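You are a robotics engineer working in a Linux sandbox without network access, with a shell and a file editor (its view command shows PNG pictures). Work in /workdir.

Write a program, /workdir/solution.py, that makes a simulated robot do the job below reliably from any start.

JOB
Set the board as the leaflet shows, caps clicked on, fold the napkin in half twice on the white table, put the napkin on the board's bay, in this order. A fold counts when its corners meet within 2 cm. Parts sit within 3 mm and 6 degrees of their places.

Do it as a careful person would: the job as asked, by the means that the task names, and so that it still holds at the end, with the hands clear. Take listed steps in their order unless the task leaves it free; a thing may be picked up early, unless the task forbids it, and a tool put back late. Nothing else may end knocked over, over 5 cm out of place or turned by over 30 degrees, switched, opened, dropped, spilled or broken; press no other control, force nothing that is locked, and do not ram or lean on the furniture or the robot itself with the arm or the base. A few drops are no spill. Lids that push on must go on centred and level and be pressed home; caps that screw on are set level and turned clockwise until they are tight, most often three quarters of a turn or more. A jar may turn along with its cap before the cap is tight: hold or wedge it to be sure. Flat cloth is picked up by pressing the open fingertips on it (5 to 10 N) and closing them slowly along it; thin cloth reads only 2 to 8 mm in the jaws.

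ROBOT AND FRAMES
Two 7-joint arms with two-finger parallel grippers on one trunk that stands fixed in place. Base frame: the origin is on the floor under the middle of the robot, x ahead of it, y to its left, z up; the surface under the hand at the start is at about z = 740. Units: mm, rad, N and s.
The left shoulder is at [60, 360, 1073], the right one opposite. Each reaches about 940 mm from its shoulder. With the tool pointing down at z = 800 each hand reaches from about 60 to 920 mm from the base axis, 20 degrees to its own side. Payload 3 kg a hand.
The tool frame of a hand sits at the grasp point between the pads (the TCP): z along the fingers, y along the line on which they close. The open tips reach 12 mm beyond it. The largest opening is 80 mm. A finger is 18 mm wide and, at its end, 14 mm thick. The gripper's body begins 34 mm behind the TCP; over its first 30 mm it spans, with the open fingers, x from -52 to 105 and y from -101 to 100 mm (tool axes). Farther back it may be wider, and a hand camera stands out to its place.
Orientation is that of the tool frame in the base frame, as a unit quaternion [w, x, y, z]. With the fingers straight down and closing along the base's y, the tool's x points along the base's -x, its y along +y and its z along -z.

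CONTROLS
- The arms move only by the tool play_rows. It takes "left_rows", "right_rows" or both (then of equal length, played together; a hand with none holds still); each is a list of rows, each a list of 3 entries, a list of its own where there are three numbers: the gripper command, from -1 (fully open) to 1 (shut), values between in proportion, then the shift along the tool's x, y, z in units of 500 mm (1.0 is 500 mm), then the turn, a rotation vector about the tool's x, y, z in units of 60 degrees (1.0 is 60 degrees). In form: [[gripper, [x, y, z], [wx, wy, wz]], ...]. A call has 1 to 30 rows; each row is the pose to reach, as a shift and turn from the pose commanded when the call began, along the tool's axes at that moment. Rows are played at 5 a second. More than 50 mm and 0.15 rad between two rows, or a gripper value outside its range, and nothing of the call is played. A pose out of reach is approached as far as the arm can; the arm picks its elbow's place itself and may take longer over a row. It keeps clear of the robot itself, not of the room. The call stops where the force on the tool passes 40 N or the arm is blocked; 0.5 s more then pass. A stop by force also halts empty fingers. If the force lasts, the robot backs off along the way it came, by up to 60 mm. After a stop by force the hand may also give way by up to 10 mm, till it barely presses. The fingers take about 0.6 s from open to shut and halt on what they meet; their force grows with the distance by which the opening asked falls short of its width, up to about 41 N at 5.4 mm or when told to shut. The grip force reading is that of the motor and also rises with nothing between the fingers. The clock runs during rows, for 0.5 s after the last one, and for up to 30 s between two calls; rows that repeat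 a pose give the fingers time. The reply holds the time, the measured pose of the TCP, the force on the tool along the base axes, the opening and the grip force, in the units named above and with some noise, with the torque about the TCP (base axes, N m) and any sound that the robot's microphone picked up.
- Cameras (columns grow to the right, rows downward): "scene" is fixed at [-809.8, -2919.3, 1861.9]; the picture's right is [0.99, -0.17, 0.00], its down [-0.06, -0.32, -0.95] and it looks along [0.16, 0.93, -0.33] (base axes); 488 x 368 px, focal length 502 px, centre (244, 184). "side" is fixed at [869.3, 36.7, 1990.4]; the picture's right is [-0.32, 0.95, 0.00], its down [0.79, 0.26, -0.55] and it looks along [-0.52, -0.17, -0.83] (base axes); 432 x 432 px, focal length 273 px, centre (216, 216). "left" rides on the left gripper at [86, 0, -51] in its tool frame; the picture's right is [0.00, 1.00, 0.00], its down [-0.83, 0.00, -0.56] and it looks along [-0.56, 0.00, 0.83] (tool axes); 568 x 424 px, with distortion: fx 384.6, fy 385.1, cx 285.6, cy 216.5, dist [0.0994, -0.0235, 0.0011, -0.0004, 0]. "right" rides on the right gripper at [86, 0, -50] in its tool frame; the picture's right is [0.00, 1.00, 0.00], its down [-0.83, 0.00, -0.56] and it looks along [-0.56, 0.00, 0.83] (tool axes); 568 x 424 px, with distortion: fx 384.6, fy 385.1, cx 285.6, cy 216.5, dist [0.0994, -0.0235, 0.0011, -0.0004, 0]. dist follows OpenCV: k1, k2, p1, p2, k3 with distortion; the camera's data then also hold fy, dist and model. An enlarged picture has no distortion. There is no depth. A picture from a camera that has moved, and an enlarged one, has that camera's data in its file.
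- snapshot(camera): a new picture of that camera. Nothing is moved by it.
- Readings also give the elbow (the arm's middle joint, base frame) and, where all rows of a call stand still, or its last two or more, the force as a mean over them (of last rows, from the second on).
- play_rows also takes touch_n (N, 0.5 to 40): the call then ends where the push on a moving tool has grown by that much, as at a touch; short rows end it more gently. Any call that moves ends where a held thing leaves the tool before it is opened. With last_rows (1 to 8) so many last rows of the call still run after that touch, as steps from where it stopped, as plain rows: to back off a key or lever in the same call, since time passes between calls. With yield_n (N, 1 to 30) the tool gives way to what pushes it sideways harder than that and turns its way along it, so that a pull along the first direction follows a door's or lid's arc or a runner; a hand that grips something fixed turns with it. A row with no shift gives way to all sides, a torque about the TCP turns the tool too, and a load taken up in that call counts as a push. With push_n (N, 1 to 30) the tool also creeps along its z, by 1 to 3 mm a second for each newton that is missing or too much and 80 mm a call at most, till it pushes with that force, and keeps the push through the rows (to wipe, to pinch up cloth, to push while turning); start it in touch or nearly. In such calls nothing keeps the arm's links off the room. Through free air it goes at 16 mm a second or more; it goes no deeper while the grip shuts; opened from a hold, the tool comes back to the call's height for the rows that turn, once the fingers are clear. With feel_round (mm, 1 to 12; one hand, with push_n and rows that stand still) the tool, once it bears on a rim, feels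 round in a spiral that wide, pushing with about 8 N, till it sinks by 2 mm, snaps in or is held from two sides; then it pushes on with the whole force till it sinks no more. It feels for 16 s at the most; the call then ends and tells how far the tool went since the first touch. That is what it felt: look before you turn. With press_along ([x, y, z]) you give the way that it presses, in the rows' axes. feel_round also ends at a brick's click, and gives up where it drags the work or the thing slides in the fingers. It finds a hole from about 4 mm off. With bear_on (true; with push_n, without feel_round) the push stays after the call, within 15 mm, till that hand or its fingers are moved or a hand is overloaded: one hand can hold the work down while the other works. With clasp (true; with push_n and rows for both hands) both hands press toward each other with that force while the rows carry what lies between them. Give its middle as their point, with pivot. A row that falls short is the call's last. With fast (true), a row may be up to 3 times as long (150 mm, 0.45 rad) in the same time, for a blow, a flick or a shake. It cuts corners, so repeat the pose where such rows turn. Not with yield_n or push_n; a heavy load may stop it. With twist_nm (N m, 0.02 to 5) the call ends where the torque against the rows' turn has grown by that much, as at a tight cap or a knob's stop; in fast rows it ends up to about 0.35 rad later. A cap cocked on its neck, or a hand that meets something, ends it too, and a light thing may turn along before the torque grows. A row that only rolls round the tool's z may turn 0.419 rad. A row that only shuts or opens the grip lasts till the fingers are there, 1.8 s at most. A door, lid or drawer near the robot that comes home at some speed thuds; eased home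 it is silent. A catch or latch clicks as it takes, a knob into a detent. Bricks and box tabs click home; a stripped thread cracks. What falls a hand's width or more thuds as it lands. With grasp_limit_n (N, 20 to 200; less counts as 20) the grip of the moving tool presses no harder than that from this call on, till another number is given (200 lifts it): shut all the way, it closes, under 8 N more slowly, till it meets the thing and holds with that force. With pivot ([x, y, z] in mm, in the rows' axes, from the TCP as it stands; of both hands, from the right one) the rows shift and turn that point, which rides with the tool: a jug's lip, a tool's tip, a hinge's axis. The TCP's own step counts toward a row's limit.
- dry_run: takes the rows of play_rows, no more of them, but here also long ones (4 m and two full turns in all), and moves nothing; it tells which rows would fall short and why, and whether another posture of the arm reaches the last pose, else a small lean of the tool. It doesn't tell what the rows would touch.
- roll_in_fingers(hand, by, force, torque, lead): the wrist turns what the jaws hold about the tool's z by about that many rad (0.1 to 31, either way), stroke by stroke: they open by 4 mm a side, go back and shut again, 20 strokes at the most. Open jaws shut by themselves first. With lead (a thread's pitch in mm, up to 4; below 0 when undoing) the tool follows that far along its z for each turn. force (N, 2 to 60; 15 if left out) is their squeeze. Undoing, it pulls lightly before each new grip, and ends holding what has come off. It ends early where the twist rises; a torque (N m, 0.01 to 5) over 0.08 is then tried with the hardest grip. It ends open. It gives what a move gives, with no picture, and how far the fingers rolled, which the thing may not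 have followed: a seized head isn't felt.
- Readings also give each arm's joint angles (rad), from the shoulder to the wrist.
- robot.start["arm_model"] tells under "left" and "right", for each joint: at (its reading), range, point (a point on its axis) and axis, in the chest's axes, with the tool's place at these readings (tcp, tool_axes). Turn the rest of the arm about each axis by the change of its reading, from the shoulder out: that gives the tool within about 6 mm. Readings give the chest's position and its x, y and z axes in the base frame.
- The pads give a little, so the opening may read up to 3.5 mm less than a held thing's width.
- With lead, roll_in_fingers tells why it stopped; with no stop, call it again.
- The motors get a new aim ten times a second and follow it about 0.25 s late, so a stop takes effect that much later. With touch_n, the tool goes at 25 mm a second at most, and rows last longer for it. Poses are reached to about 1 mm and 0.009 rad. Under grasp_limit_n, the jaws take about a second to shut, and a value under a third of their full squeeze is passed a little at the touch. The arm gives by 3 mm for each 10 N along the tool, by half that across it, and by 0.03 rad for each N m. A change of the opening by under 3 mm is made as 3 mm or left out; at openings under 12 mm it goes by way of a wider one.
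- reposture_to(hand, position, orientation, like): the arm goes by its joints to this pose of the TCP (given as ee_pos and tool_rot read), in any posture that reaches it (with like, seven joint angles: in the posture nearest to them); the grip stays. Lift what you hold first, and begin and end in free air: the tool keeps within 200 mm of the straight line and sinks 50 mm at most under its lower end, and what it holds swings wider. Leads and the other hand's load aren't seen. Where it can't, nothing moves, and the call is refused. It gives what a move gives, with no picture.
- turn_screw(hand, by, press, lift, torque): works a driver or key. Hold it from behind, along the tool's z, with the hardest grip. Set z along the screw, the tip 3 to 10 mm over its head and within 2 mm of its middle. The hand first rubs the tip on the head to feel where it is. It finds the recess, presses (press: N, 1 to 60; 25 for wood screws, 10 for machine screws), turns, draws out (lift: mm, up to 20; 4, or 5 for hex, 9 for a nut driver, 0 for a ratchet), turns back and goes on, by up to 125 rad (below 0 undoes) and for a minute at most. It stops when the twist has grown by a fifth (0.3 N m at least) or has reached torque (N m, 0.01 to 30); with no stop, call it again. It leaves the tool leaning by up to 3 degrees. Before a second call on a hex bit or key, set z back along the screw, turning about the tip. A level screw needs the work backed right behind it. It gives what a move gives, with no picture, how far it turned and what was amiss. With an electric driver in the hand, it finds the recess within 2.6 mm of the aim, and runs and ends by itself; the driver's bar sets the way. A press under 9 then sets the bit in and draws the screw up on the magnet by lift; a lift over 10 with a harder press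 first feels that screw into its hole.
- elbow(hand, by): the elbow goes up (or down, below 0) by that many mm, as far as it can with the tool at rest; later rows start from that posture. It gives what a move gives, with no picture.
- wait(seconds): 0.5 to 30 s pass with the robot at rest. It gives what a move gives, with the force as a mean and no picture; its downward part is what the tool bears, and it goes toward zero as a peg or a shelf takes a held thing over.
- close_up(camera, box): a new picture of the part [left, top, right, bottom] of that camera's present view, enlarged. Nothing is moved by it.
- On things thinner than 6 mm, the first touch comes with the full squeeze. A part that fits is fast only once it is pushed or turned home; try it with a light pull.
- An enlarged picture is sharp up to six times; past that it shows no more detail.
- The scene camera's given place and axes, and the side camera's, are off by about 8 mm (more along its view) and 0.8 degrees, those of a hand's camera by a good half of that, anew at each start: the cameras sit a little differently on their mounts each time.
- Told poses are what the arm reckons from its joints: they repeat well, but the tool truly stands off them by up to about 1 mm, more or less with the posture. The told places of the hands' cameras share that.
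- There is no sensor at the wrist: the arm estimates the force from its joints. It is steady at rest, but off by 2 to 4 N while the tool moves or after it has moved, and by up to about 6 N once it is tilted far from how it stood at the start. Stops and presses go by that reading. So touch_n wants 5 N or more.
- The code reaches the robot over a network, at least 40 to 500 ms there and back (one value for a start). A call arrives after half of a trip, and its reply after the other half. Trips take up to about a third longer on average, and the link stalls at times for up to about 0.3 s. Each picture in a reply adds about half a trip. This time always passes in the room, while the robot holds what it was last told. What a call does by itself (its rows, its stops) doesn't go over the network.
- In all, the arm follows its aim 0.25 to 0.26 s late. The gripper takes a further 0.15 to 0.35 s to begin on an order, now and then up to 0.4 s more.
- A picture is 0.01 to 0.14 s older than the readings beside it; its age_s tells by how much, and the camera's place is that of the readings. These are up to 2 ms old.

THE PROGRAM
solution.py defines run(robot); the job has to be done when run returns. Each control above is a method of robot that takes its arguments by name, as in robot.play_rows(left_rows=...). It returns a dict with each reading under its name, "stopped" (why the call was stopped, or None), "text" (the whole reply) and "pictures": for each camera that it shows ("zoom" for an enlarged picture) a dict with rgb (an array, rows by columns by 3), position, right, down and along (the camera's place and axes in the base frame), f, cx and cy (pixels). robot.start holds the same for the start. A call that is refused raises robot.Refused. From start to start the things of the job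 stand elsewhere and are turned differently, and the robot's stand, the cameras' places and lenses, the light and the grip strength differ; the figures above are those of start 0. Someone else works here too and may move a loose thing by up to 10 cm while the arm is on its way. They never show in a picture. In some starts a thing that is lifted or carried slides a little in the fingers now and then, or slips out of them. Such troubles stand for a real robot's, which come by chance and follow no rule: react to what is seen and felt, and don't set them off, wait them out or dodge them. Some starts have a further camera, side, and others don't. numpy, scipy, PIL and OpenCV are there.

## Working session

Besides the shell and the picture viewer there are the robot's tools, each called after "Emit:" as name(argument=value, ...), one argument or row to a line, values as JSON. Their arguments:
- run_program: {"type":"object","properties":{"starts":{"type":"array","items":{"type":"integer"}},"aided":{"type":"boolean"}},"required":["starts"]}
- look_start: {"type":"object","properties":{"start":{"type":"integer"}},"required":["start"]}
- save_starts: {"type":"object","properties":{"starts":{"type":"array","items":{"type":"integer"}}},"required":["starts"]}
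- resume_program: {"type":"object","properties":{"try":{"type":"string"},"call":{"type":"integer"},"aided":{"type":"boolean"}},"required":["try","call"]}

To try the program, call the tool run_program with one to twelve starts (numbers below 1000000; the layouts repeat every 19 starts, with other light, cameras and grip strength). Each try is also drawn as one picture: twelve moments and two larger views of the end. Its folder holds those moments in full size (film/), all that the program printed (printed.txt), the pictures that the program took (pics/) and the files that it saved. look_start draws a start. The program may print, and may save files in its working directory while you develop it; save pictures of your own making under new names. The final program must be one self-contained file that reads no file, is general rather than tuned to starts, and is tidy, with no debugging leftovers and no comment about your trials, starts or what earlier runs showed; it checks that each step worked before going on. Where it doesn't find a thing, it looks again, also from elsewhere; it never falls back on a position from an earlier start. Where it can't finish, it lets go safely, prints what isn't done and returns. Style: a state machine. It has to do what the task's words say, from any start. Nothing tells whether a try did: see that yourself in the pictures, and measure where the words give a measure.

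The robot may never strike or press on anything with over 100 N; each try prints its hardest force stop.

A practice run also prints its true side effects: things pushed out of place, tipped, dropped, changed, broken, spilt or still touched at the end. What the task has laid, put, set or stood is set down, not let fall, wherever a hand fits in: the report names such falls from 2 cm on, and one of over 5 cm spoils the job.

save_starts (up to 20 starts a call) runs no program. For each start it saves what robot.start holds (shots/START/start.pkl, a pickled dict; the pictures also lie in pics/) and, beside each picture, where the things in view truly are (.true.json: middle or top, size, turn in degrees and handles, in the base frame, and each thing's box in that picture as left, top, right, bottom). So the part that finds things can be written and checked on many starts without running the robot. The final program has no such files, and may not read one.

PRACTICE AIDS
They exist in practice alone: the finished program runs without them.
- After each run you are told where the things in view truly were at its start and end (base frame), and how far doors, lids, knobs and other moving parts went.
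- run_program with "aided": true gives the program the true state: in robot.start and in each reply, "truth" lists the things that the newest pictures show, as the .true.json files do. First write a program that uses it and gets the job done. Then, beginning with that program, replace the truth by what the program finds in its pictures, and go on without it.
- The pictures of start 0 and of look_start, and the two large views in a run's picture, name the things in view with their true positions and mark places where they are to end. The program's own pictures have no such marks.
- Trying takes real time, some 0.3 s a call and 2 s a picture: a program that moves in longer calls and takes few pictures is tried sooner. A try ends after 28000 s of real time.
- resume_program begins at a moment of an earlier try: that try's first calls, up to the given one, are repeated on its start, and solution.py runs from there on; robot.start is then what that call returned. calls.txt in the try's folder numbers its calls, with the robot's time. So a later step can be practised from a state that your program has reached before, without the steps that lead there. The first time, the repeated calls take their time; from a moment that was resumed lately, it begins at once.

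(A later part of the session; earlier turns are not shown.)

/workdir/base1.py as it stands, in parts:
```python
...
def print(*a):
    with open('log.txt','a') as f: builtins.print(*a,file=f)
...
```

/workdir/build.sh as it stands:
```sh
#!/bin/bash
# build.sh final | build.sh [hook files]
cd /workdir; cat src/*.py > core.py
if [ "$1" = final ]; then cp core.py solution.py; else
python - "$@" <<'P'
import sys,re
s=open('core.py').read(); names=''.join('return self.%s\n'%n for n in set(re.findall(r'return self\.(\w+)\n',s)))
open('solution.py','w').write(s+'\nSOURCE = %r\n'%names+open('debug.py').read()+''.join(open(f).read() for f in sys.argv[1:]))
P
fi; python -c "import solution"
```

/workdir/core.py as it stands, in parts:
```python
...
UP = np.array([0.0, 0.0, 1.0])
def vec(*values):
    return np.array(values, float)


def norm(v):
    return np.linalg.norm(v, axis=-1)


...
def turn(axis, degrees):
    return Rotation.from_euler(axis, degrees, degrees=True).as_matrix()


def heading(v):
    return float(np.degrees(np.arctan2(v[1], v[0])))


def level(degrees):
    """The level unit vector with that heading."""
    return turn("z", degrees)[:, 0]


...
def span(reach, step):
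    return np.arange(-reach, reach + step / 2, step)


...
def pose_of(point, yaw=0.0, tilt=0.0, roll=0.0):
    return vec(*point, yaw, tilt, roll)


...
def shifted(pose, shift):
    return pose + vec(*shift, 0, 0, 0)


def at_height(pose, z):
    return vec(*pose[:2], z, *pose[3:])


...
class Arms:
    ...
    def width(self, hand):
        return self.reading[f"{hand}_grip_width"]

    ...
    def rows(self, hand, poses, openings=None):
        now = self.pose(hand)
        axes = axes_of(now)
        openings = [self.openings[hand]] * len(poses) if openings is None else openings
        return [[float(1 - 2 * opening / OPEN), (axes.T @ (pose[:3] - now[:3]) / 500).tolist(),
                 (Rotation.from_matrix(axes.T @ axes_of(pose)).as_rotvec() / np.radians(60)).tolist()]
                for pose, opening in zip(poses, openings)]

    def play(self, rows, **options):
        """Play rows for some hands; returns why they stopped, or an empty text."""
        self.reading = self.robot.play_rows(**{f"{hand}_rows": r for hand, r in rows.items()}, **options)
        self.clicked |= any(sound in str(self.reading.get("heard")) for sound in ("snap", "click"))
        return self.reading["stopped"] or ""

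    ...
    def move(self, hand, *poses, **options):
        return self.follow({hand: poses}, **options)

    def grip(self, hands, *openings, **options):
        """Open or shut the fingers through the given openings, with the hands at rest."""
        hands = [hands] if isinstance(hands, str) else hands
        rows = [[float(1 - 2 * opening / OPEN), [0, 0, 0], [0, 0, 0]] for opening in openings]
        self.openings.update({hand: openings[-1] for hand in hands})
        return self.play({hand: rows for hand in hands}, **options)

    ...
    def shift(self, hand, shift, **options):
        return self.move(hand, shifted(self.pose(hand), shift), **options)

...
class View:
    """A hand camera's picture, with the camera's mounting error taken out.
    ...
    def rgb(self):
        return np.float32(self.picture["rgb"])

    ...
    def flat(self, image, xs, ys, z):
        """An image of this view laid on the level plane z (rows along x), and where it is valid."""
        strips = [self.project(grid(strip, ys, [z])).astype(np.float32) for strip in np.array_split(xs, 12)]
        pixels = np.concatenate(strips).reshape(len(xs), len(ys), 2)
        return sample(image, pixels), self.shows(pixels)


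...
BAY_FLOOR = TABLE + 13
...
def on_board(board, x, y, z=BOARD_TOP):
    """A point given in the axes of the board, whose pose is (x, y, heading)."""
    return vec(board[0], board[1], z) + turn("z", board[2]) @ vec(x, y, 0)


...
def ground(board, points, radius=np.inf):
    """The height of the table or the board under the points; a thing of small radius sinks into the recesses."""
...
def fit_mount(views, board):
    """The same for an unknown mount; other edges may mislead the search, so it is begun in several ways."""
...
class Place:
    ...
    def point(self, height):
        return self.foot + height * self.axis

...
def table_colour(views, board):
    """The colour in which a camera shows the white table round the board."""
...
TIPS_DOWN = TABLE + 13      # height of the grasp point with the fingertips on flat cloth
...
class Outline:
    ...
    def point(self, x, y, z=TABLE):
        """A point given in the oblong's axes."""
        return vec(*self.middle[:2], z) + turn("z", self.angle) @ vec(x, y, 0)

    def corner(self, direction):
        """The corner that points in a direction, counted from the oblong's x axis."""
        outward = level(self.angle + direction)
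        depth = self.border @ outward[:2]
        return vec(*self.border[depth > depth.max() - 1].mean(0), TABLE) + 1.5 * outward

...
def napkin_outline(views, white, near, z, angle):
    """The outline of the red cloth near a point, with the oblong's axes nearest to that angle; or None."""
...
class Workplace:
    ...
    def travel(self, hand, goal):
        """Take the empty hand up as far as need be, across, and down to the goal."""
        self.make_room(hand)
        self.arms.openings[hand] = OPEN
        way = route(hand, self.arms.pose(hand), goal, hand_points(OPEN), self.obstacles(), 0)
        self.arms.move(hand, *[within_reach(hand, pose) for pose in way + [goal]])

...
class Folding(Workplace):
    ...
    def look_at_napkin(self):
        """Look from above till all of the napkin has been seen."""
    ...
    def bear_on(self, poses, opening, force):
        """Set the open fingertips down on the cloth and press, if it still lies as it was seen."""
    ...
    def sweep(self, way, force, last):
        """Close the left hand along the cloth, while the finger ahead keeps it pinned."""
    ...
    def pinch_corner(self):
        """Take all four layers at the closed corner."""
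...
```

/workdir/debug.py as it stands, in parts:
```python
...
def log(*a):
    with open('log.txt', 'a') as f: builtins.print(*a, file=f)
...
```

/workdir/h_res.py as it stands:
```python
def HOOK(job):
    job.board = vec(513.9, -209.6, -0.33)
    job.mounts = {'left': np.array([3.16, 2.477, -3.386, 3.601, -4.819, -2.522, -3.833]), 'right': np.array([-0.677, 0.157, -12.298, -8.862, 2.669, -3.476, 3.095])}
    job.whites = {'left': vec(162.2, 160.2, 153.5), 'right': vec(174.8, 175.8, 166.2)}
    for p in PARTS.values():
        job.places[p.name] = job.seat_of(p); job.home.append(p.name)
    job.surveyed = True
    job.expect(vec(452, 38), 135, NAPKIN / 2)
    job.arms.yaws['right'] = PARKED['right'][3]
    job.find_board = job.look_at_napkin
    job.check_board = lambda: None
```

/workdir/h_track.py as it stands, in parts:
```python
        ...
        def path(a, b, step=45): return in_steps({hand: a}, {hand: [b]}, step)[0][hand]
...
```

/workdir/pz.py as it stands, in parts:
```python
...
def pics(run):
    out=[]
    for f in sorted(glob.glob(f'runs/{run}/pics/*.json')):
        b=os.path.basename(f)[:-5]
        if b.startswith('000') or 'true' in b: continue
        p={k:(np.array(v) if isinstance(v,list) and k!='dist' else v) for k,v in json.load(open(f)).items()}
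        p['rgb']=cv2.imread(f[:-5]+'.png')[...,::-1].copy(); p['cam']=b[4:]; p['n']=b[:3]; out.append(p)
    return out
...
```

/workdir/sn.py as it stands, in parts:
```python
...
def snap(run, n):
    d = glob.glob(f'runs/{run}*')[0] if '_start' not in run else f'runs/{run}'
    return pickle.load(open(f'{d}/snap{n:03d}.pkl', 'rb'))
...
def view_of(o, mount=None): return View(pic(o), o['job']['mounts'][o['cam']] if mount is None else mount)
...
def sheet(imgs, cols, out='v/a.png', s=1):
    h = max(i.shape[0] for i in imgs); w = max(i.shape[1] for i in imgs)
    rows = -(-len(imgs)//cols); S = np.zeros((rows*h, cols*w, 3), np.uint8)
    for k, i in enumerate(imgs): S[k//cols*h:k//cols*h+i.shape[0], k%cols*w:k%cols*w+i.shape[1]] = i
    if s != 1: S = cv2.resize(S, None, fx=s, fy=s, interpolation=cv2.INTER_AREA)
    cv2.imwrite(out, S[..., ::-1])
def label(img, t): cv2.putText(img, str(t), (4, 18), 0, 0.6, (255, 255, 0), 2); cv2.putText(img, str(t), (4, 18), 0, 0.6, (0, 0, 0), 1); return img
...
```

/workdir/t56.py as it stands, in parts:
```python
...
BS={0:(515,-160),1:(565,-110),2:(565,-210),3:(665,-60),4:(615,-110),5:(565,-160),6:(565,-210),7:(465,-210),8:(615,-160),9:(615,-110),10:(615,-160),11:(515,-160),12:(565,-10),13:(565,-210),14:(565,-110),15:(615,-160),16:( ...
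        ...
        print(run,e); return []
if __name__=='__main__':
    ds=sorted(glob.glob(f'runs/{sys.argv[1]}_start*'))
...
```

Emit:
resume_program(
  try="060_start1252",
  call=431,
)

```text
start 1252: the program ran to its end; ended at 769 s after 36 calls; force stops 0; side effects: none; picture: runs/061_start1252/film.png
truly, at the start (base frame, mm): small martini glass middle [758.0, 90.0, 796.0], turned 47.0 degrees; copper cup middle [646.0, 294.0, 761.0], turned 114.0 degrees; olive dish middle [359.0, -368.0, 753.0], turned 112.0 degrees; vermouth atomiser middle [708.0, -418.0, 778.0], turned 26.0 degrees; small carafe middle [433.0, -362.0, 784.0], turned 0.0 degrees; carafe stopper middle [641.0, 171.0, 752.0], turned 93.0 degrees; atomiser cap middle [642.0, 218.0, 752.0], turned 118.0 degrees; napkin middle [461.0, 66.0, 740.0], its own corners [[313.0, 186.0, 741.0], [340.0, -73.0, 742.0], [601.0, -49.0, 741.0], [575.0, 209.0, 741.0]], 100% lying open; white table top [675.0, 360.0, 740.0], turned 90.0 degrees; board's bay top [450.0, -210.0, 753.0], turned -90.0 degrees; small holder middle [660.0, 54.0, 746.0], turned -90.0 degrees; martini board middle [515.0, -210.0, 751.0], turned -90.0 degrees; lemon bitters bottle middle [525.0, -545.0, 792.0], turned 12.0 degrees; plum bitters bottle middle [607.0, -545.0, 792.0], turned 12.0 degrees; leaflet middle [904.0, -194.0, 873.0], turned -91.0 degrees; orange bitters bottle middle [690.0, -545.0, 792.0], turned 0.0 degrees
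truly, at the end (base frame, mm): small martini glass middle [640.0, -145.0, 809.0], turned 28.0 degrees; copper cup middle [640.0, -272.0, 774.0], turned 135.0 degrees; olive dish middle [580.0, -205.0, 766.0], turned 121.0 degrees; vermouth atomiser middle [573.0, -284.0, 791.0], turned 75.0 degrees; small carafe middle [640.0, -273.0, 801.0], turned 9.0 degrees; atomiser cap middle [573.0, -284.0, 823.0], turned 70.0 degrees; napkin middle [462.0, -203.0, 758.0], its own corners [[447.0, -124.0, 758.0], [466.0, -113.0, 763.0], [460.0, -121.0, 757.0], [469.0, -119.0, 759.0]], 27% lying open; white table top [675.0, 360.0, 740.0], turned 90.0 degrees; board's bay top [450.0, -210.0, 753.0], turned -90.0 degrees; martini board middle [515.0, -210.0, 751.0], turned -90.0 degrees; orange dasher middle [464.0, -570.0, 772.0], turned 90.0 degrees; green dasher middle [464.0, -620.0, 772.0], turned 90.0 degrees; lemon bitters bottle middle [525.0, -545.0, 792.0], turned 12.0 degrees; blue dust cap middle [412.0, -570.0, 757.0], turned 90.0 degrees; red dust cap middle [412.0, -620.0, 757.0], turned 90.0 degrees; purple dasher middle [464.0, -670.0, 772.0], turned 90.0 degrees
```

```bash
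cd /workdir; ./build.sh final; ls -t runs | head -2; d=$(ls -t runs | head -1); grep -v "^  t=\|^     >" runs/$d/log.txt
```

```text
061_start1252
060_start1239
STATE look_at_napkin  t=707 real=0
  SHOT 1 left look_at_napkin
NOTE look_at_napkin [452.3  38.8] 134.6 [136.7 137.5] 0.88
STATE judge_napkin  t=710 real=4
STATE look_at_napkin  t=721 real=37
  SHOT 2 left look_at_napkin
NOTE look_at_napkin [452.5  31. ] 135.0 [135.4 136.1] 0.90
STATE judge_napkin  t=725 real=44
STATE look_at_napkin  t=736 real=77
  SHOT 3 left look_at_napkin
NOTE look_at_napkin [453.3  25.5] 134.2 [136.  136.7] 0.89
STATE judge_napkin  t=740 real=84
  SHOT 4 left judge_napkin
STATE drag_into_bay  t=753 real=144
STATE look_at_napkin  t=766 real=224
  SHOT 5 left look_at_napkin
NOTE look_at_napkin [ 463.6 -202.5] 134.2 [135.1 136. ] 0.86
STATE judge_napkin  t=769 real=231
```

```bash
cd /workdir; cat > t58.py <<'E'
from sn import *
run=sys.argv[1]; out=[]
for n in map(int,sys.argv[2:]):
    o=snap(run,n); v=view_of(o); B=o['job']['board']
    if v.eye[2]<900: out.append(label(np.uint8(np.clip((v.rgb-10)*2.5,0,255)).copy(),n)); continue
    for c in (on_board(B,-62,240),on_board(B,-62,0)):
        k=napkin_outline([v],o['job']['whites']['left'],c,ground(B,c)+3,135)
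        if k and norm(k.middle-c)<90: break
    xs,ys=k.middle[0]+span(112,0.4),k.middle[1]+span(112,0.4)
    img=np.stack([v.flat(np.float32(v.rgb[...,j]),xs,ys,ground(B,c)+3)[0] for j in range(3)],-1)
    out.append(label(np.uint8(np.clip((img-10)*2.2,0,255)).copy(),n))
sheet(out,3)
E
python t58.py 061 1 2 3 4 5; cat runs/061_start1252/log.txt | cut -c1-200 | sed -n 5,50p
```

```text
NOTE look_at_napkin [452.3  38.8] 134.6 [136.7 137.5] 0.88
STATE judge_napkin  t=710 real=4
  t=712.2 [9]  l [455.5, -20.9, 817.3] F=[0.1, 0.7, 1.4] T=[-0.13, 0.08, 0.05] w=79.6 gf=0.0
  t=713.8 [2]  l [455.6, -20.8, 817.3] F=[0.1, 0.7, 1.4] T=[-0.14, 0.08, 0.04] w=0.0 gf=25.9
  t=717.4 [15]  l [456.6, -35.7, 756.9] F=[0.3, 0.5, 3.0] T=[-0.14, 0.15, 0.03] w=0.0 gf=25.9
  t=719.2 [6] {'push_n': 8} l [456.6, -35.9, 755.6] F=[0.4, -0.5, 6.5] T=[-0.08, 0.16, 0.09] w=0.0 gf=26.3
  t=721.4 [8]  l [456.4, -35.7, 813.5] F=[-0.3, 0.0, 0.5] T=[0.01, -0.03, -0.11] w=0.0 gf=26.1
STATE look_at_napkin  t=721 real=37
  t=724.0 [10]  l [483.4, 38.2, 952.0] F=[0.8, -0.3, 0.1] T=[0.22, 0.18, -0.04] w=79.9 gf=0.0
  t=725.0 [2]  l [483.4, 38.1, 951.9] F=[0.8, -0.4, 0.2] T=[0.22, 0.19, -0.06] w=79.9 gf=0.0
  SHOT 2 left look_at_napkin
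NOTE look_at_napkin [452.5  31. ] 135.0 [135.4 136.1] 0.90
STATE judge_napkin  t=725 real=44
  t=727.5 [9]  l [459.2, -27.2, 817.0] F=[-0.7, -0.1, 1.3] T=[-0.01, 0.2, 0.01] w=79.9 gf=0.1
  t=729.1 [2]  l [459.2, -27.1, 816.9] F=[-0.7, -0.2, 1.3] T=[-0.02, 0.21, 0.0] w=0.0 gf=24.7
  t=732.5 [14]  l [459.8, -42.8, 756.9] F=[1.1, -0.2, 1.5] T=[0.05, 0.28, 0.09] w=0.0 gf=24.5
  t=734.3 [6] {'push_n': 8} l [459.9, -43.5, 755.6] F=[-1.4, 0.7, 8.3] T=[0.19, 0.21, 0.06] w=0.0 gf=23.6
  t=736.5 [8]  l [459.9, -42.9, 813.5] F=[0.1, -0.4, -0.5] T=[0.05, 0.15, 0.03] w=0.0 gf=24.1
STATE look_at_napkin  t=736 real=77
  t=739.1 [10]  l [483.6, 30.6, 949.9] F=[0.0, -0.8, 1.9] T=[0.17, 0.03, -0.2] w=79.6 gf=0.0
  t=740.1 [2]  l [483.6, 30.6, 949.9] F=[-0.1, -0.8, 1.9] T=[0.17, 0.01, -0.18] w=79.6 gf=0.0
  SHOT 3 left look_at_napkin
NOTE look_at_napkin [453.3  25.5] 134.2 [136.  136.7] 0.89
STATE judge_napkin  t=740 real=84
  t=742.6 [9]  l [449.3, -45.3, 816.4] F=[1.0, 0.8, 1.4] T=[-0.08, 0.28, 0.0] w=79.6 gf=0.1
  t=744.0 [1]  l [449.7, -45.6, 796.3] F=[1.0, 0.2, 2.7] T=[0.04, 0.36, 0.03] w=46.4 gf=0.1
  t=744.9 [2]  l [449.6, -46.1, 762.7] F=[0.6, 0.5, 2.6] T=[-0.09, 0.14, -0.07] w=46.4 gf=0.1
  SHOT 4 left judge_napkin
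  t=746.4 [3]  l [449.6, -44.8, 755.9] F=[-0.1, 0.5, 2.2] T=[-0.01, 0.1, -0.01] w=46.4 gf=0.0
  t=747.8 [4] {'push_n': 14, 'grasp_limit_n': 200} l [449.8, -45.5, 754.6] F=[-2.8, 2.4, 14.9] T=[0.35, 0.17, 0.03] w=46.8 gf=0.9
  t=751.6 [16] {'push_n': 14} l [450.8, -29.7, 755.0] F=[0.1, -4.1, 14.3] T=[0.1, 0.05, 0.0] w=11.2 gf=2.6
  t=753.0 [2] {'push_n': 14, 'grasp_limit_n': 200} l [450.8, -29.4, 755.0] F=[-0.4, -2.3, 14.4] T=[0.01, -0.04, 0.01] w=4.7 gf=9.4
STATE drag_into_bay  t=753 real=144
  t=753.8 [5]  l [449.5, -30.5, 763.0] F=[0.6, -0.5, 1.1] T=[-0.01, 0.16, -0.04] w=4.7 gf=1.7 STOP stopped in row 2 (left hand): the held thing left the tool; the commanded pose is now the measured on
  t=755.8 [4]  l [450.9, -36.8, 793.8] F=[-0.3, 0.7, -0.2] T=[-0.01, 0.01, -0.14] w=4.0 gf=0.5
  t=760.8 [22]  l [451.7, -248.5, 794.2] F=[-0.4, -0.2, 1.0] T=[0.0, 0.07, -0.02] w=4.0 gf=0.0
  t=762.6 [6]  l [451.9, -273.3, 773.4] F=[0.7, 1.0, 4.0] T=[-0.05, 0.32, -0.03] w=5.0 gf=3.7
  t=764.2 [3]  l [451.8, -273.6, 772.2] F=[0.2, 0.8, 2.5] T=[-0.03, 0.18, 0.01] w=25.9 gf=0.0
  t=765.6 [4]  l [450.9, -272.9, 852.0] F=[0.3, 0.0, 1.2] T=[0.08, 0.08, 0.02] w=25.9 gf=0.0
STATE look_at_napkin  t=766 real=224
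  t=767.8 [8]  l [462.3, -209.0, 951.9] F=[0.0, 0.4, 0.4] T=[-0.01, -0.02, 0.04] w=79.9 gf=0.0
  t=768.8 [2]  l [462.1, -209.1, 951.7] F=[0.0, 0.5, 0.4] T=[0.0, 0.0, 0.03] w=79.9 gf=0.1
  SHOT 5 left look_at_napkin
NOTE look_at_napkin [ 463.6 -202.5] 134.2 [135.1 136. ] 0.86
STATE judge_napkin  t=769 real=231
```

View /workdir/v/a.png

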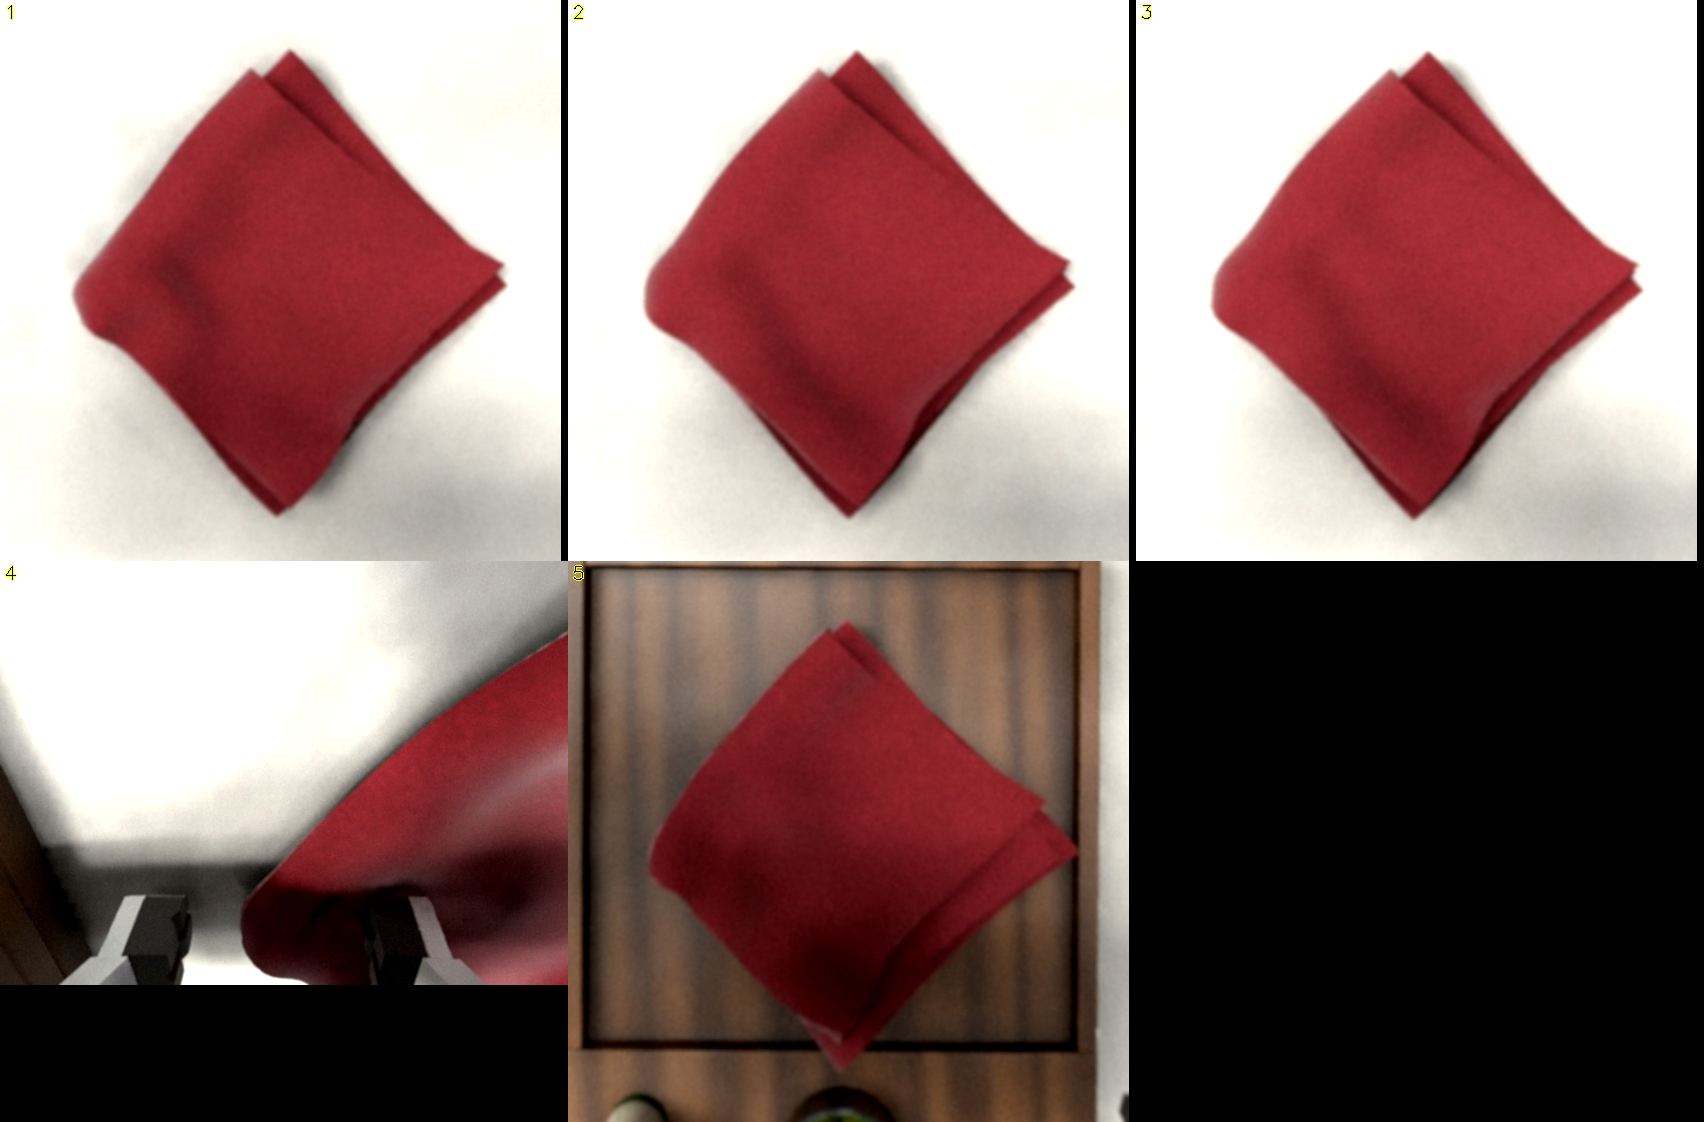

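```bash
cd /workdir; cat > t59.py <<'E'
from t56 import *
def three(d):
    run=os.path.basename(d); st=int(run.split('start')[1])
    P=pics(run); B=np.array([*BS[st%19],0.])
    try:
        V=[View(p,np.zeros(7)) for p in P[2:7]]; B,M,sh=fit_mount(V,B); W=table_colour(V,B)
        L=[p for p in P if p['cam']=='left']
        v=View(L[-7],M); c=on_board(B,-40,290)
        o=napkin_outline([v],W,c,743,B[2])
        xs,ys=o.middle[0]+span(80,0.72),o.middle[1]+span(150,0.72)
        img=np.stack([v.flat(np.float32(v.rgb[...,k]),xs,ys,743)[0] for k in range(3)],-1)
        g=np.median(img[80:140,120:300,0])
        loc=(o.border-o.middle[:2])@turn('z',o.angle)[:2,:2]; mid=loc[abs(loc[:,1])<6,0]
        return label(np.uint8(np.clip(img*190/g,0,255)).copy(),'%d %.0f %.0f mid %.1f..%.1f'%(st,*o.size,mid[mid<0].mean(),mid[mid>0].mean()))
    except Exception as e:
        print(run,e); return np.zeros((10,10,3),np.uint8)
if __name__=='__main__':
    ds=sorted(glob.glob('runs/060_start*')+glob.glob('runs/053_start110*')+glob.glob('runs/055_start118*')+glob.glob('runs/055_start119[47]'))
    with Pool(4) as p: R=p.map(three,ds)
    sheet(R,4)
E
python t59.py
```

```text
(no output)
```

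View /workdir/v/a.png

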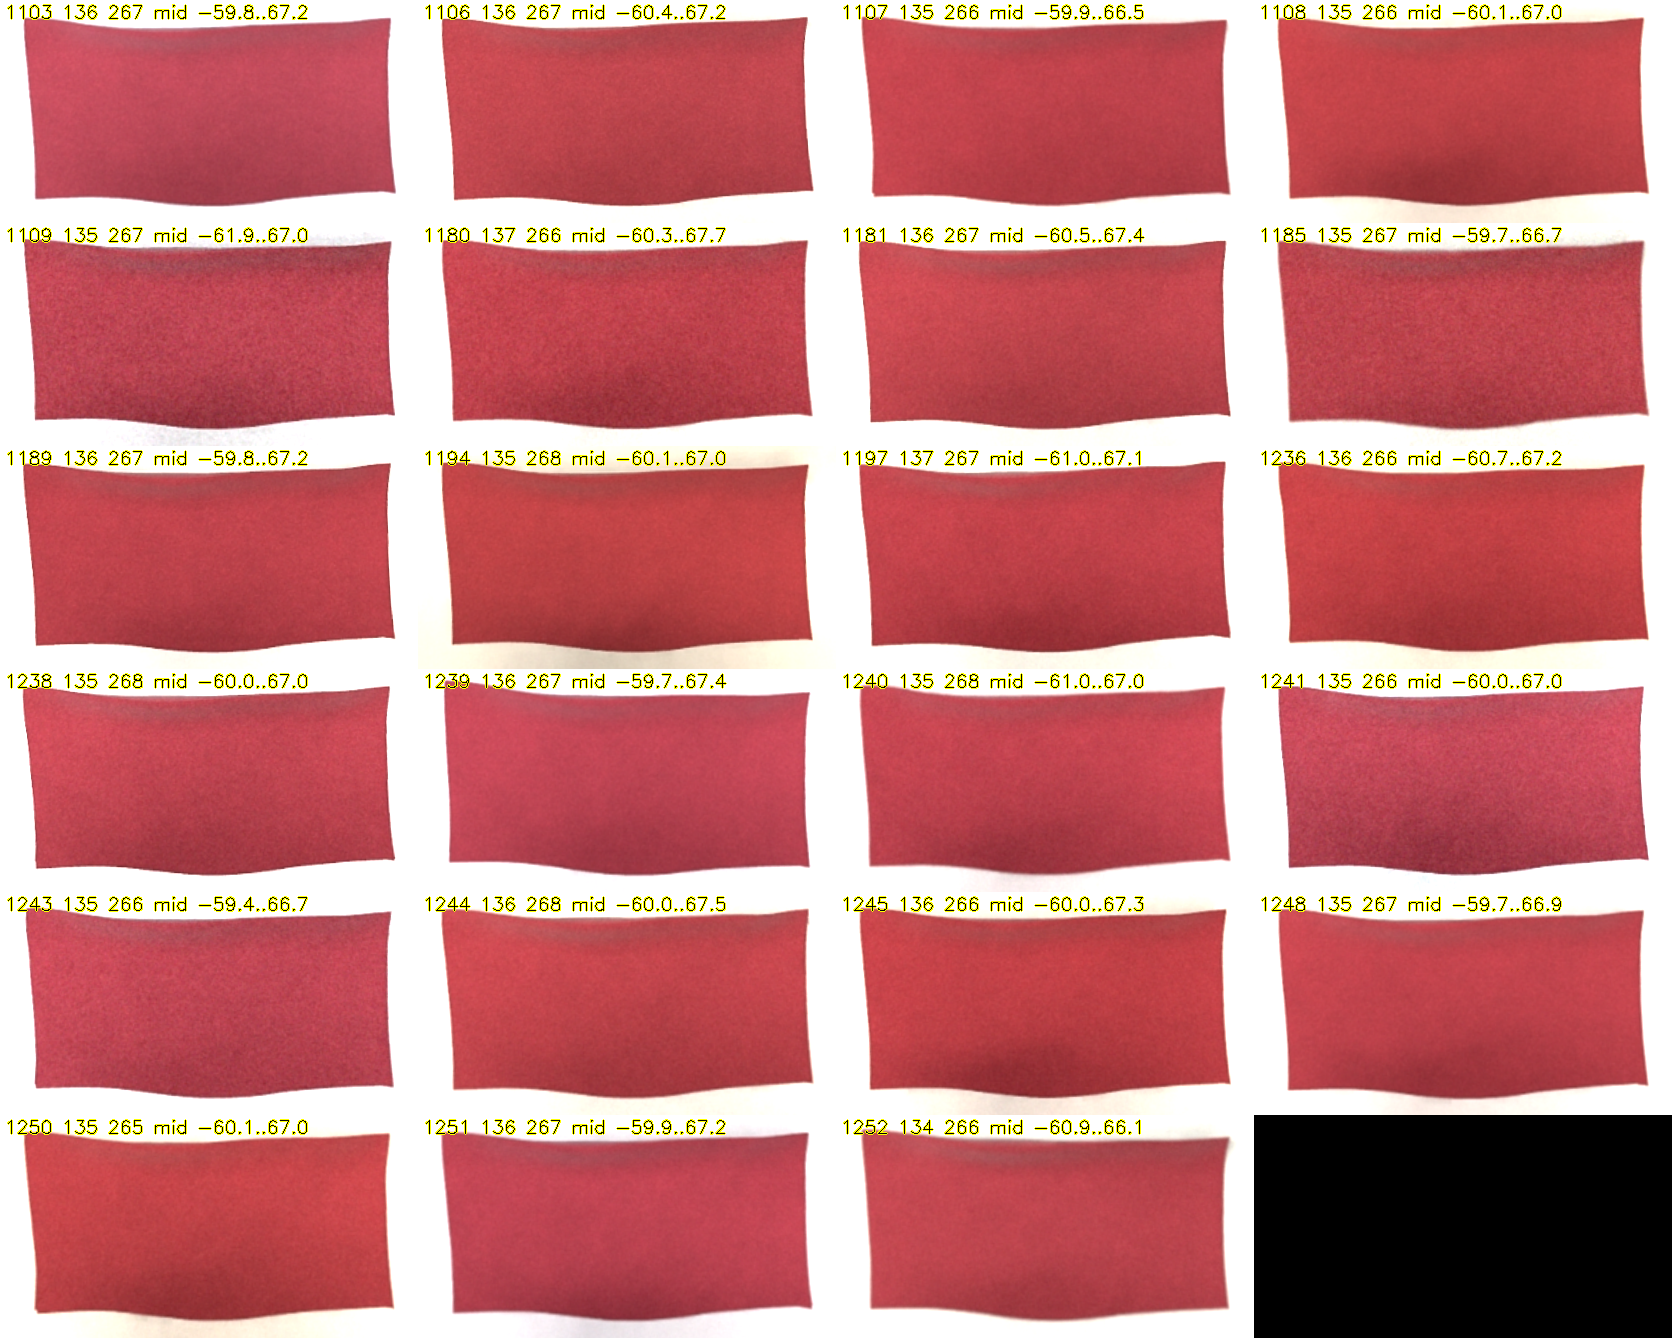

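```bash
cd /workdir; cat >> h_res.py <<'E'
    job.tries['flatten'] = 2
    def smooth(start, way, force, first, last, roll):
        arms = job.arms
        yaw = heading(way) - 90
        z = BAY_FLOOR + 17
        pose = at_height(pose_of(start + way * (first / 2 + 7), yaw, 0, roll), z)
        job.travel('left', shifted(pose, 60 * UP))
        arms.openings['left'] = first
        arms.move('left', shifted(pose, 35 * UP)); arms.move('left', pose, step=8)
        arms.grip('left', *[first] * 4, push_n=force, grasp_limit_n=200)
        now = arms.pose('left'); ws = np.linspace(first, last, 15)[1:]
        arms.play({'left': arms.rows('left', [shifted(now, way * (w - first) / 2) for w in ws], ws)}, push_n=force)
        arms.openings['left'] = last
        arms.shift('left', 60 * UP, step=8)
        job.look_at_napkin()
    def check():
        k = job.napkin; way = level(k.angle - 90)
        log('NOTE across')
        smooth(k.point(10, k.size[1] / 2 - 12), way, 5, 14, 78, 1.0)
        k = job.napkin; way = level(k.angle - 45)
        log('NOTE diagonal')
        smooth(k.corner(135) + 14 * way, way, 5, 14, 78, 1.0)
    job.check_board = check
E
./build.sh h_res.py
```

```text
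(no output)
```

Emit:
resume_program(
  try="060_start1252",
  call=431,
  aided=true,
)

```text
start 1252: the program ran to its end; ended at 772 s after 38 calls; force stops 0; side effects: none; picture: runs/062_start1252/film.png
truly, at the start (base frame, mm): small martini glass middle [758.0, 90.0, 796.0], turned 47.0 degrees; copper cup middle [646.0, 294.0, 761.0], turned 114.0 degrees; olive dish middle [359.0, -368.0, 753.0], turned 112.0 degrees; vermouth atomiser middle [708.0, -418.0, 778.0], turned 26.0 degrees; small carafe middle [433.0, -362.0, 784.0], turned 0.0 degrees; carafe stopper middle [641.0, 171.0, 752.0], turned 93.0 degrees; atomiser cap middle [642.0, 218.0, 752.0], turned 118.0 degrees; napkin middle [461.0, 66.0, 740.0], its own corners [[313.0, 186.0, 741.0], [340.0, -73.0, 742.0], [601.0, -49.0, 741.0], [575.0, 209.0, 741.0]], 100% lying open; white table top [675.0, 360.0, 740.0], turned 90.0 degrees; board's bay top [450.0, -210.0, 753.0], turned -90.0 degrees; small holder middle [660.0, 54.0, 746.0], turned -90.0 degrees; martini board middle [515.0, -210.0, 751.0], turned -90.0 degrees; lemon bitters bottle middle [525.0, -545.0, 792.0], turned 12.0 degrees; plum bitters bottle middle [607.0, -545.0, 792.0], turned 12.0 degrees; leaflet middle [904.0, -194.0, 873.0], turned -91.0 degrees; orange bitters bottle middle [690.0, -545.0, 792.0], turned 0.0 degrees
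truly, at the end (base frame, mm): small martini glass middle [640.0, -145.0, 809.0], turned 28.0 degrees; copper cup middle [640.0, -272.0, 774.0], turned 135.0 degrees; olive dish middle [580.0, -205.0, 766.0], turned 121.0 degrees; vermouth atomiser middle [573.0, -284.0, 791.0], turned 75.0 degrees; small carafe middle [640.0, -273.0, 801.0], turned 9.0 degrees; atomiser cap middle [573.0, -284.0, 823.0], turned 70.0 degrees; napkin middle [462.0, -196.0, 758.0], its own corners [[435.0, -114.0, 758.0], [464.0, -111.0, 764.0], [459.0, -112.0, 763.0], [477.0, -113.0, 760.0]], 28% lying open; white table top [675.0, 360.0, 740.0], turned 90.0 degrees; board's bay top [450.0, -210.0, 753.0], turned -90.0 degrees; martini board middle [515.0, -210.0, 751.0], turned -90.0 degrees; orange dasher middle [464.0, -570.0, 772.0], turned 90.0 degrees; green dasher middle [464.0, -620.0, 772.0], turned 90.0 degrees; lemon bitters bottle middle [525.0, -545.0, 792.0], turned 12.0 degrees; blue dust cap middle [412.0, -570.0, 757.0], turned 90.0 degrees; red dust cap middle [412.0, -620.0, 757.0], turned 90.0 degrees; purple dasher middle [464.0, -670.0, 772.0], turned 90.0 degrees
```

```bash
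cd /workdir; cp solution.py /tmp/dev.py; ./build.sh final; d=$(ls -t runs | head -1); echo $d; grep -v "^  t=\|^     >" runs/$d/log.txt; python t58.py ${d%%_*} 3 4 5
```

```text
062_start1252
STATE look_at_napkin  t=707 real=0
  SHOT 1 left look_at_napkin [[446, 126, 748], [452, 119, 741], [448, 124, 742], [455, 129, 742]]
NOTE look_at_napkin [452.3  38.7] 134.5 [136.7 137.5] 0.88
STATE judge_napkin  t=710 real=4
  SHOT 2 left judge_napkin [[446, 126, 748], [452, 119, 741], [448, 124, 742], [455, 129, 742]]
STATE drag_into_bay  t=724 real=63
STATE look_at_napkin  t=735 real=124
  SHOT 3 left look_at_napkin [[460, -125, 760], [462, -109, 765], [458, -113, 764], [477, -120, 759]]
NOTE look_at_napkin [ 466.  -198.7] 136.1 [135.6 138.4] 0.91
STATE judge_napkin  t=738 real=129
NOTE across
STATE look_at_napkin  t=752 real=182
  SHOT 4 left look_at_napkin [[446, -125, 758], [462, -110, 766], [458, -112, 764], [476, -119, 758]]
NOTE look_at_napkin [ 463.  -199.9] 137.7 [137.9 140. ] 0.90
NOTE diagonal
STATE look_at_napkin  t=769 real=249
  SHOT 5 left look_at_napkin [[435, -114, 758], [464, -111, 764], [459, -112, 763], [477, -113, 760]]
NOTE look_at_napkin [ 456.7 -193.1] 133.0 [148.  143.2] 0.79
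```

View /workdir/v/a.png

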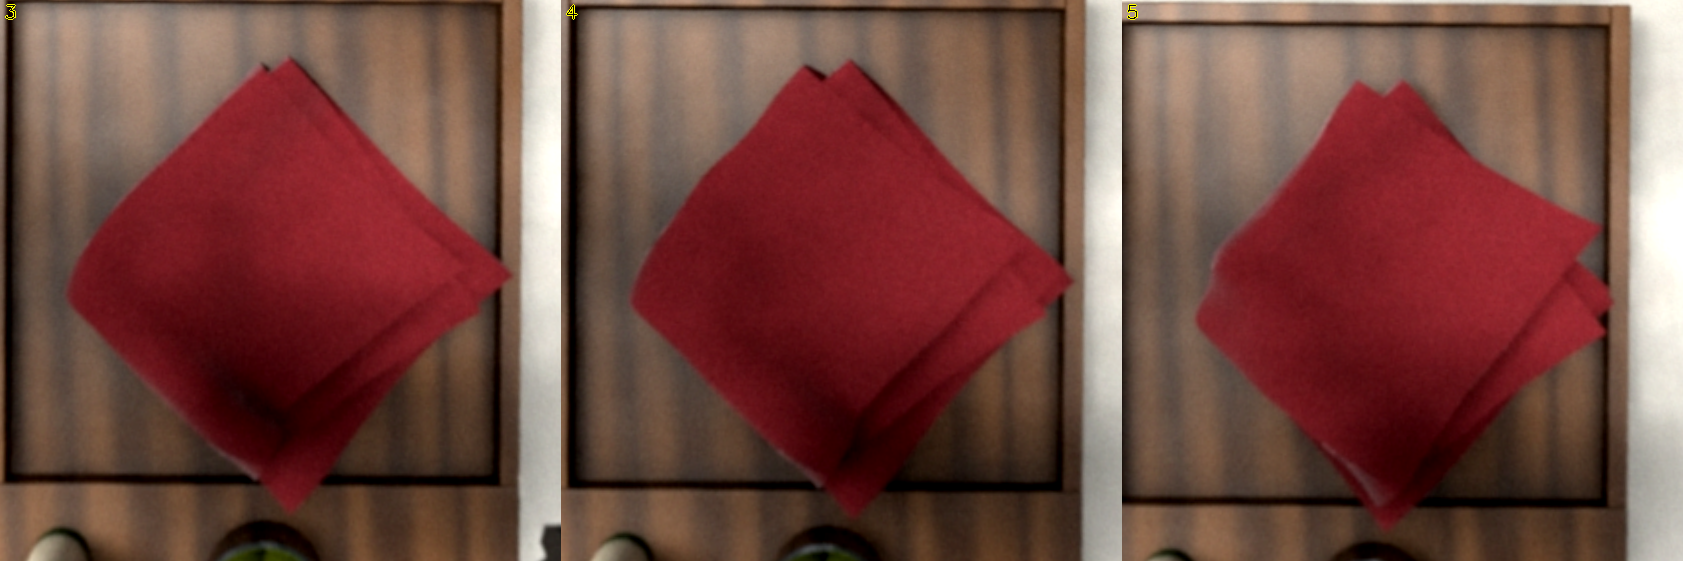

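```bash
cd /workdir; python - <<'E'
s=open('h_res.py').read()
s=s[:s.index("    def smooth(")]
s+='''    def pinch_corner():
        self = job; napkin = self.napkin
        back = level(napkin.angle - 45)
        depth = napkin.border @ back[:2]
        tip = vec(*napkin.border[abs(depth - depth.min() - 22) < 3].mean(0), TIPS_DOWN + 3) - 22 * back
        tip += SIDE * level(napkin.angle + 45)
        inside, opening, force = INSIDE, INSIDE + 14, 14
        pose = pose_of(tip + (inside - opening / 2) * back, napkin.angle - 135, 0, 1.2)
        self.travel("left", shifted(pose, 60 * UP))
        self.bear_on({"left": pose}, opening, force)
        self.sweep(back, force, 4.5)
        log('NOTE', SIDE, INSIDE, self.arms.width('left'))
        return self.drag_into_bay
    job.pinch_corner = pinch_corner
'''
open('h_res.py','w').write(s)
E
echo "SIDE, INSIDE = 8, 33" > h_p.py; ./build.sh h_res.py h_p.py
```

```text
(no output)
```

Emit:
resume_program(
  try="060_start1252",
  call=431,
)

```text
start 1252: the program ran to its end; ended at 781 s after 47 calls; force stops 0; side effects: none; picture: runs/063_start1252/film.png
truly, at the start (base frame, mm): small martini glass middle [758.0, 90.0, 796.0], turned 47.0 degrees; copper cup middle [646.0, 294.0, 761.0], turned 114.0 degrees; olive dish middle [359.0, -368.0, 753.0], turned 112.0 degrees; vermouth atomiser middle [708.0, -418.0, 778.0], turned 26.0 degrees; small carafe middle [433.0, -362.0, 784.0], turned 0.0 degrees; carafe stopper middle [641.0, 171.0, 752.0], turned 93.0 degrees; atomiser cap middle [642.0, 218.0, 752.0], turned 118.0 degrees; napkin middle [461.0, 66.0, 740.0], its own corners [[313.0, 186.0, 741.0], [340.0, -73.0, 742.0], [601.0, -49.0, 741.0], [575.0, 209.0, 741.0]],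 100% lying open; white table top [675.0, 360.0, 740.0], turned 90.0 degrees; board's bay top [450.0, -210.0, 753.0], turned -90.0 degrees; small holder middle [660.0, 54.0, 746.0], turned -90.0 degrees; martini board middle [515.0, -210.0, 751.0], turned -90.0 degrees; lemon bitters bottle middle [525.0, -545.0, 792.0], turned 12.0 degrees; plum bitters bottle middle [607.0, -545.0, 792.0], turned 12.0 degrees; leaflet middle [904.0, -194.0, 873.0], turned -91.0 degrees; orange bitters bottle middle [690.0, -545.0, 792.0], turned 0.0 degrees
truly, at the end (base frame, mm): small martini glass middle [640.0, -145.0, 809.0], turned 28.0 degrees; copper cup middle [640.0, -272.0, 774.0], turned 135.0 degrees; olive dish middle [580.0, -205.0, 766.0], turned 121.0 degrees; vermouth atomiser middle [573.0, -284.0, 791.0], turned 75.0 degrees; small carafe middle [640.0, -273.0, 801.0], turned 9.0 degrees; atomiser cap middle [573.0, -284.0, 823.0], turned 70.0 degrees; napkin middle [469.0, -210.0, 758.0], its own corners [[456.0, -136.0, 757.0], [460.0, -117.0, 754.0], [459.0, -122.0, 755.0], [477.0, -126.0, 755.0]], 28% lying open; white table top [675.0, 360.0, 740.0], turned 90.0 degrees; board's bay top [450.0, -210.0, 753.0], turned -90.0 degrees; martini board middle [515.0, -210.0, 751.0], turned -90.0 degrees; orange dasher middle [464.0, -570.0, 772.0], turned 90.0 degrees; green dasher middle [464.0, -620.0, 772.0], turned 90.0 degrees; lemon bitters bottle middle [525.0, -545.0, 792.0], turned 12.0 degrees; blue dust cap middle [412.0, -570.0, 757.0], turned 90.0 degrees; red dust cap middle [412.0, -620.0, 757.0], turned 90.0 degrees; purple dasher middle [464.0, -670.0, 772.0], turned 90.0 degrees
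```

```bash
cd /workdir; d=$(ls -t runs | head -1); echo $d; grep "NOTE\|FAIL" runs/$d/log.txt; echo "SIDE, INSIDE = 4, 40" > h_p.py; ./build.sh h_res.py h_p.py
```

```text
063_start1252
NOTE look_at_napkin [452.3  38.8] 135.0 [137.5 136.8] 0.88
NOTE 8 33 4.7
NOTE look_at_napkin [450.6  37.2] 138.6 [134.2 135.3] 0.84
NOTE 8 33 4.0
NOTE look_at_napkin [ 472.6 -211.5] 139.1 [142.9 133.8] 0.90
```

Emit:
resume_program(
  try="060_start1252",
  call=431,
)

```text
start 1252: the program ran to its end; ended at 742 s after 19 calls; force stops 0; side effects: none; picture: runs/064_start1252/film.png
truly, at the start (base frame, mm): small martini glass middle [758.0, 90.0, 796.0], turned 47.0 degrees; copper cup middle [646.0, 294.0, 761.0], turned 114.0 degrees; olive dish middle [359.0, -368.0, 753.0], turned 112.0 degrees; vermouth atomiser middle [708.0, -418.0, 778.0], turned 26.0 degrees; small carafe middle [433.0, -362.0, 784.0], turned 0.0 degrees; carafe stopper middle [641.0, 171.0, 752.0], turned 93.0 degrees; atomiser cap middle [642.0, 218.0, 752.0], turned 118.0 degrees; napkin middle [461.0, 66.0, 740.0], its own corners [[313.0, 186.0, 741.0], [340.0, -73.0, 742.0], [601.0, -49.0, 741.0], [575.0, 209.0, 741.0]], 100% lying open; white table top [675.0, 360.0, 740.0], turned 90.0 degrees; board's bay top [450.0, -210.0, 753.0], turned -90.0 degrees; small holder middle [660.0, 54.0, 746.0], turned -90.0 degrees; martini board middle [515.0, -210.0, 751.0], turned -90.0 degrees; lemon bitters bottle middle [525.0, -545.0, 792.0], turned 12.0 degrees; plum bitters bottle middle [607.0, -545.0, 792.0], turned 12.0 degrees; leaflet middle [904.0, -194.0, 873.0], turned -91.0 degrees; orange bitters bottle middle [690.0, -545.0, 792.0], turned 0.0 degrees
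truly, at the end (base frame, mm): small martini glass middle [640.0, -145.0, 809.0], turned 28.0 degrees; copper cup middle [640.0, -272.0, 774.0], turned 135.0 degrees; olive dish middle [580.0, -205.0, 766.0], turned 121.0 degrees; vermouth atomiser middle [573.0, -284.0, 791.0], turned 75.0 degrees; small carafe middle [640.0, -273.0, 801.0], turned 9.0 degrees; atomiser cap middle [573.0, -284.0, 823.0], turned 70.0 degrees; napkin middle [456.0, -213.0, 758.0], its own corners [[440.0, -130.0, 758.0], [452.0, -131.0, 754.0], [451.0, -127.0, 755.0], [460.0, -124.0, 755.0]], 27% lying open; white table top [675.0, 360.0, 740.0], turned 90.0 degrees; board's bay top [450.0, -210.0, 753.0], turned -90.0 degrees; martini board middle [515.0, -210.0, 751.0], turned -90.0 degrees; orange dasher middle [464.0, -570.0, 772.0], turned 90.0 degrees; green dasher middle [464.0, -620.0, 772.0], turned 90.0 degrees; lemon bitters bottle middle [525.0, -545.0, 792.0], turned 12.0 degrees; blue dust cap middle [412.0, -570.0, 757.0], turned 90.0 degrees; red dust cap middle [412.0, -620.0, 757.0], turned 90.0 degrees; purple dasher middle [464.0, -670.0, 772.0], turned 90.0 degrees
```

```bash
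cd /workdir; d=$(ls -t runs | head -1); echo $d; grep "NOTE\|FAIL" runs/$d/log.txt; ./build.sh final
```

```text
064_start1252
NOTE look_at_napkin [452.3  38.7] 134.5 [136.7 137.5] 0.88
NOTE 4 40 4.3
NOTE look_at_napkin [ 456.1 -214.8] 136.4 [139.9 134.4] 0.86
```

```bash
cd /workdir; cp src_v13/60_cloth.py src_v13/80_folding.py src/; diff -r src src_v13; ./build.sh final; mkdir -p src_v14; cp src/* src_v14/; grep -c "" solution.py; grep -n "HOOK\|open(\|pickle\|log(" solution.py
```

```text
diff -r src/70_work.py src_v13/70_work.py
146c146
<                                          ys[ys > self.board[1] + 110], TABLE + 22, 2000)
---
>                                          ys[ys > self.board[1] + 110], TABLE + 12, 2000)
2169
318:        soft = cv2.GaussianBlur(np.log(self.rgb + 30), (0, 0), blur)
324:        usual, window = np.log(norm(np.dstack(self.slopes(blur))) + 1e-3), (2 * int(15 * blur) + 1,) * 2
346:        blur = round(1.25 ** round(np.log(max(blur, SHARP)) / np.log(1.25)), 1)
445:        shade = np.log(np.where(cloth, np.percentile(green, 90), green) + 10)
716:    return np.exp(np.log(strength @ members / members.sum(0) + 0.02) @ weights / weights.sum()) - 0.02
778:        shade = np.log(view.rgb[..., 1] + 10)
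843:    shade = sample(np.log(view.rgb[..., :2].sum(2) + 20), view.project(end + offsets))
1009:        shade = np.log(cv2.GaussianBlur(view.rgb.mean(2), (0, 0), 0.7) + 10)
```

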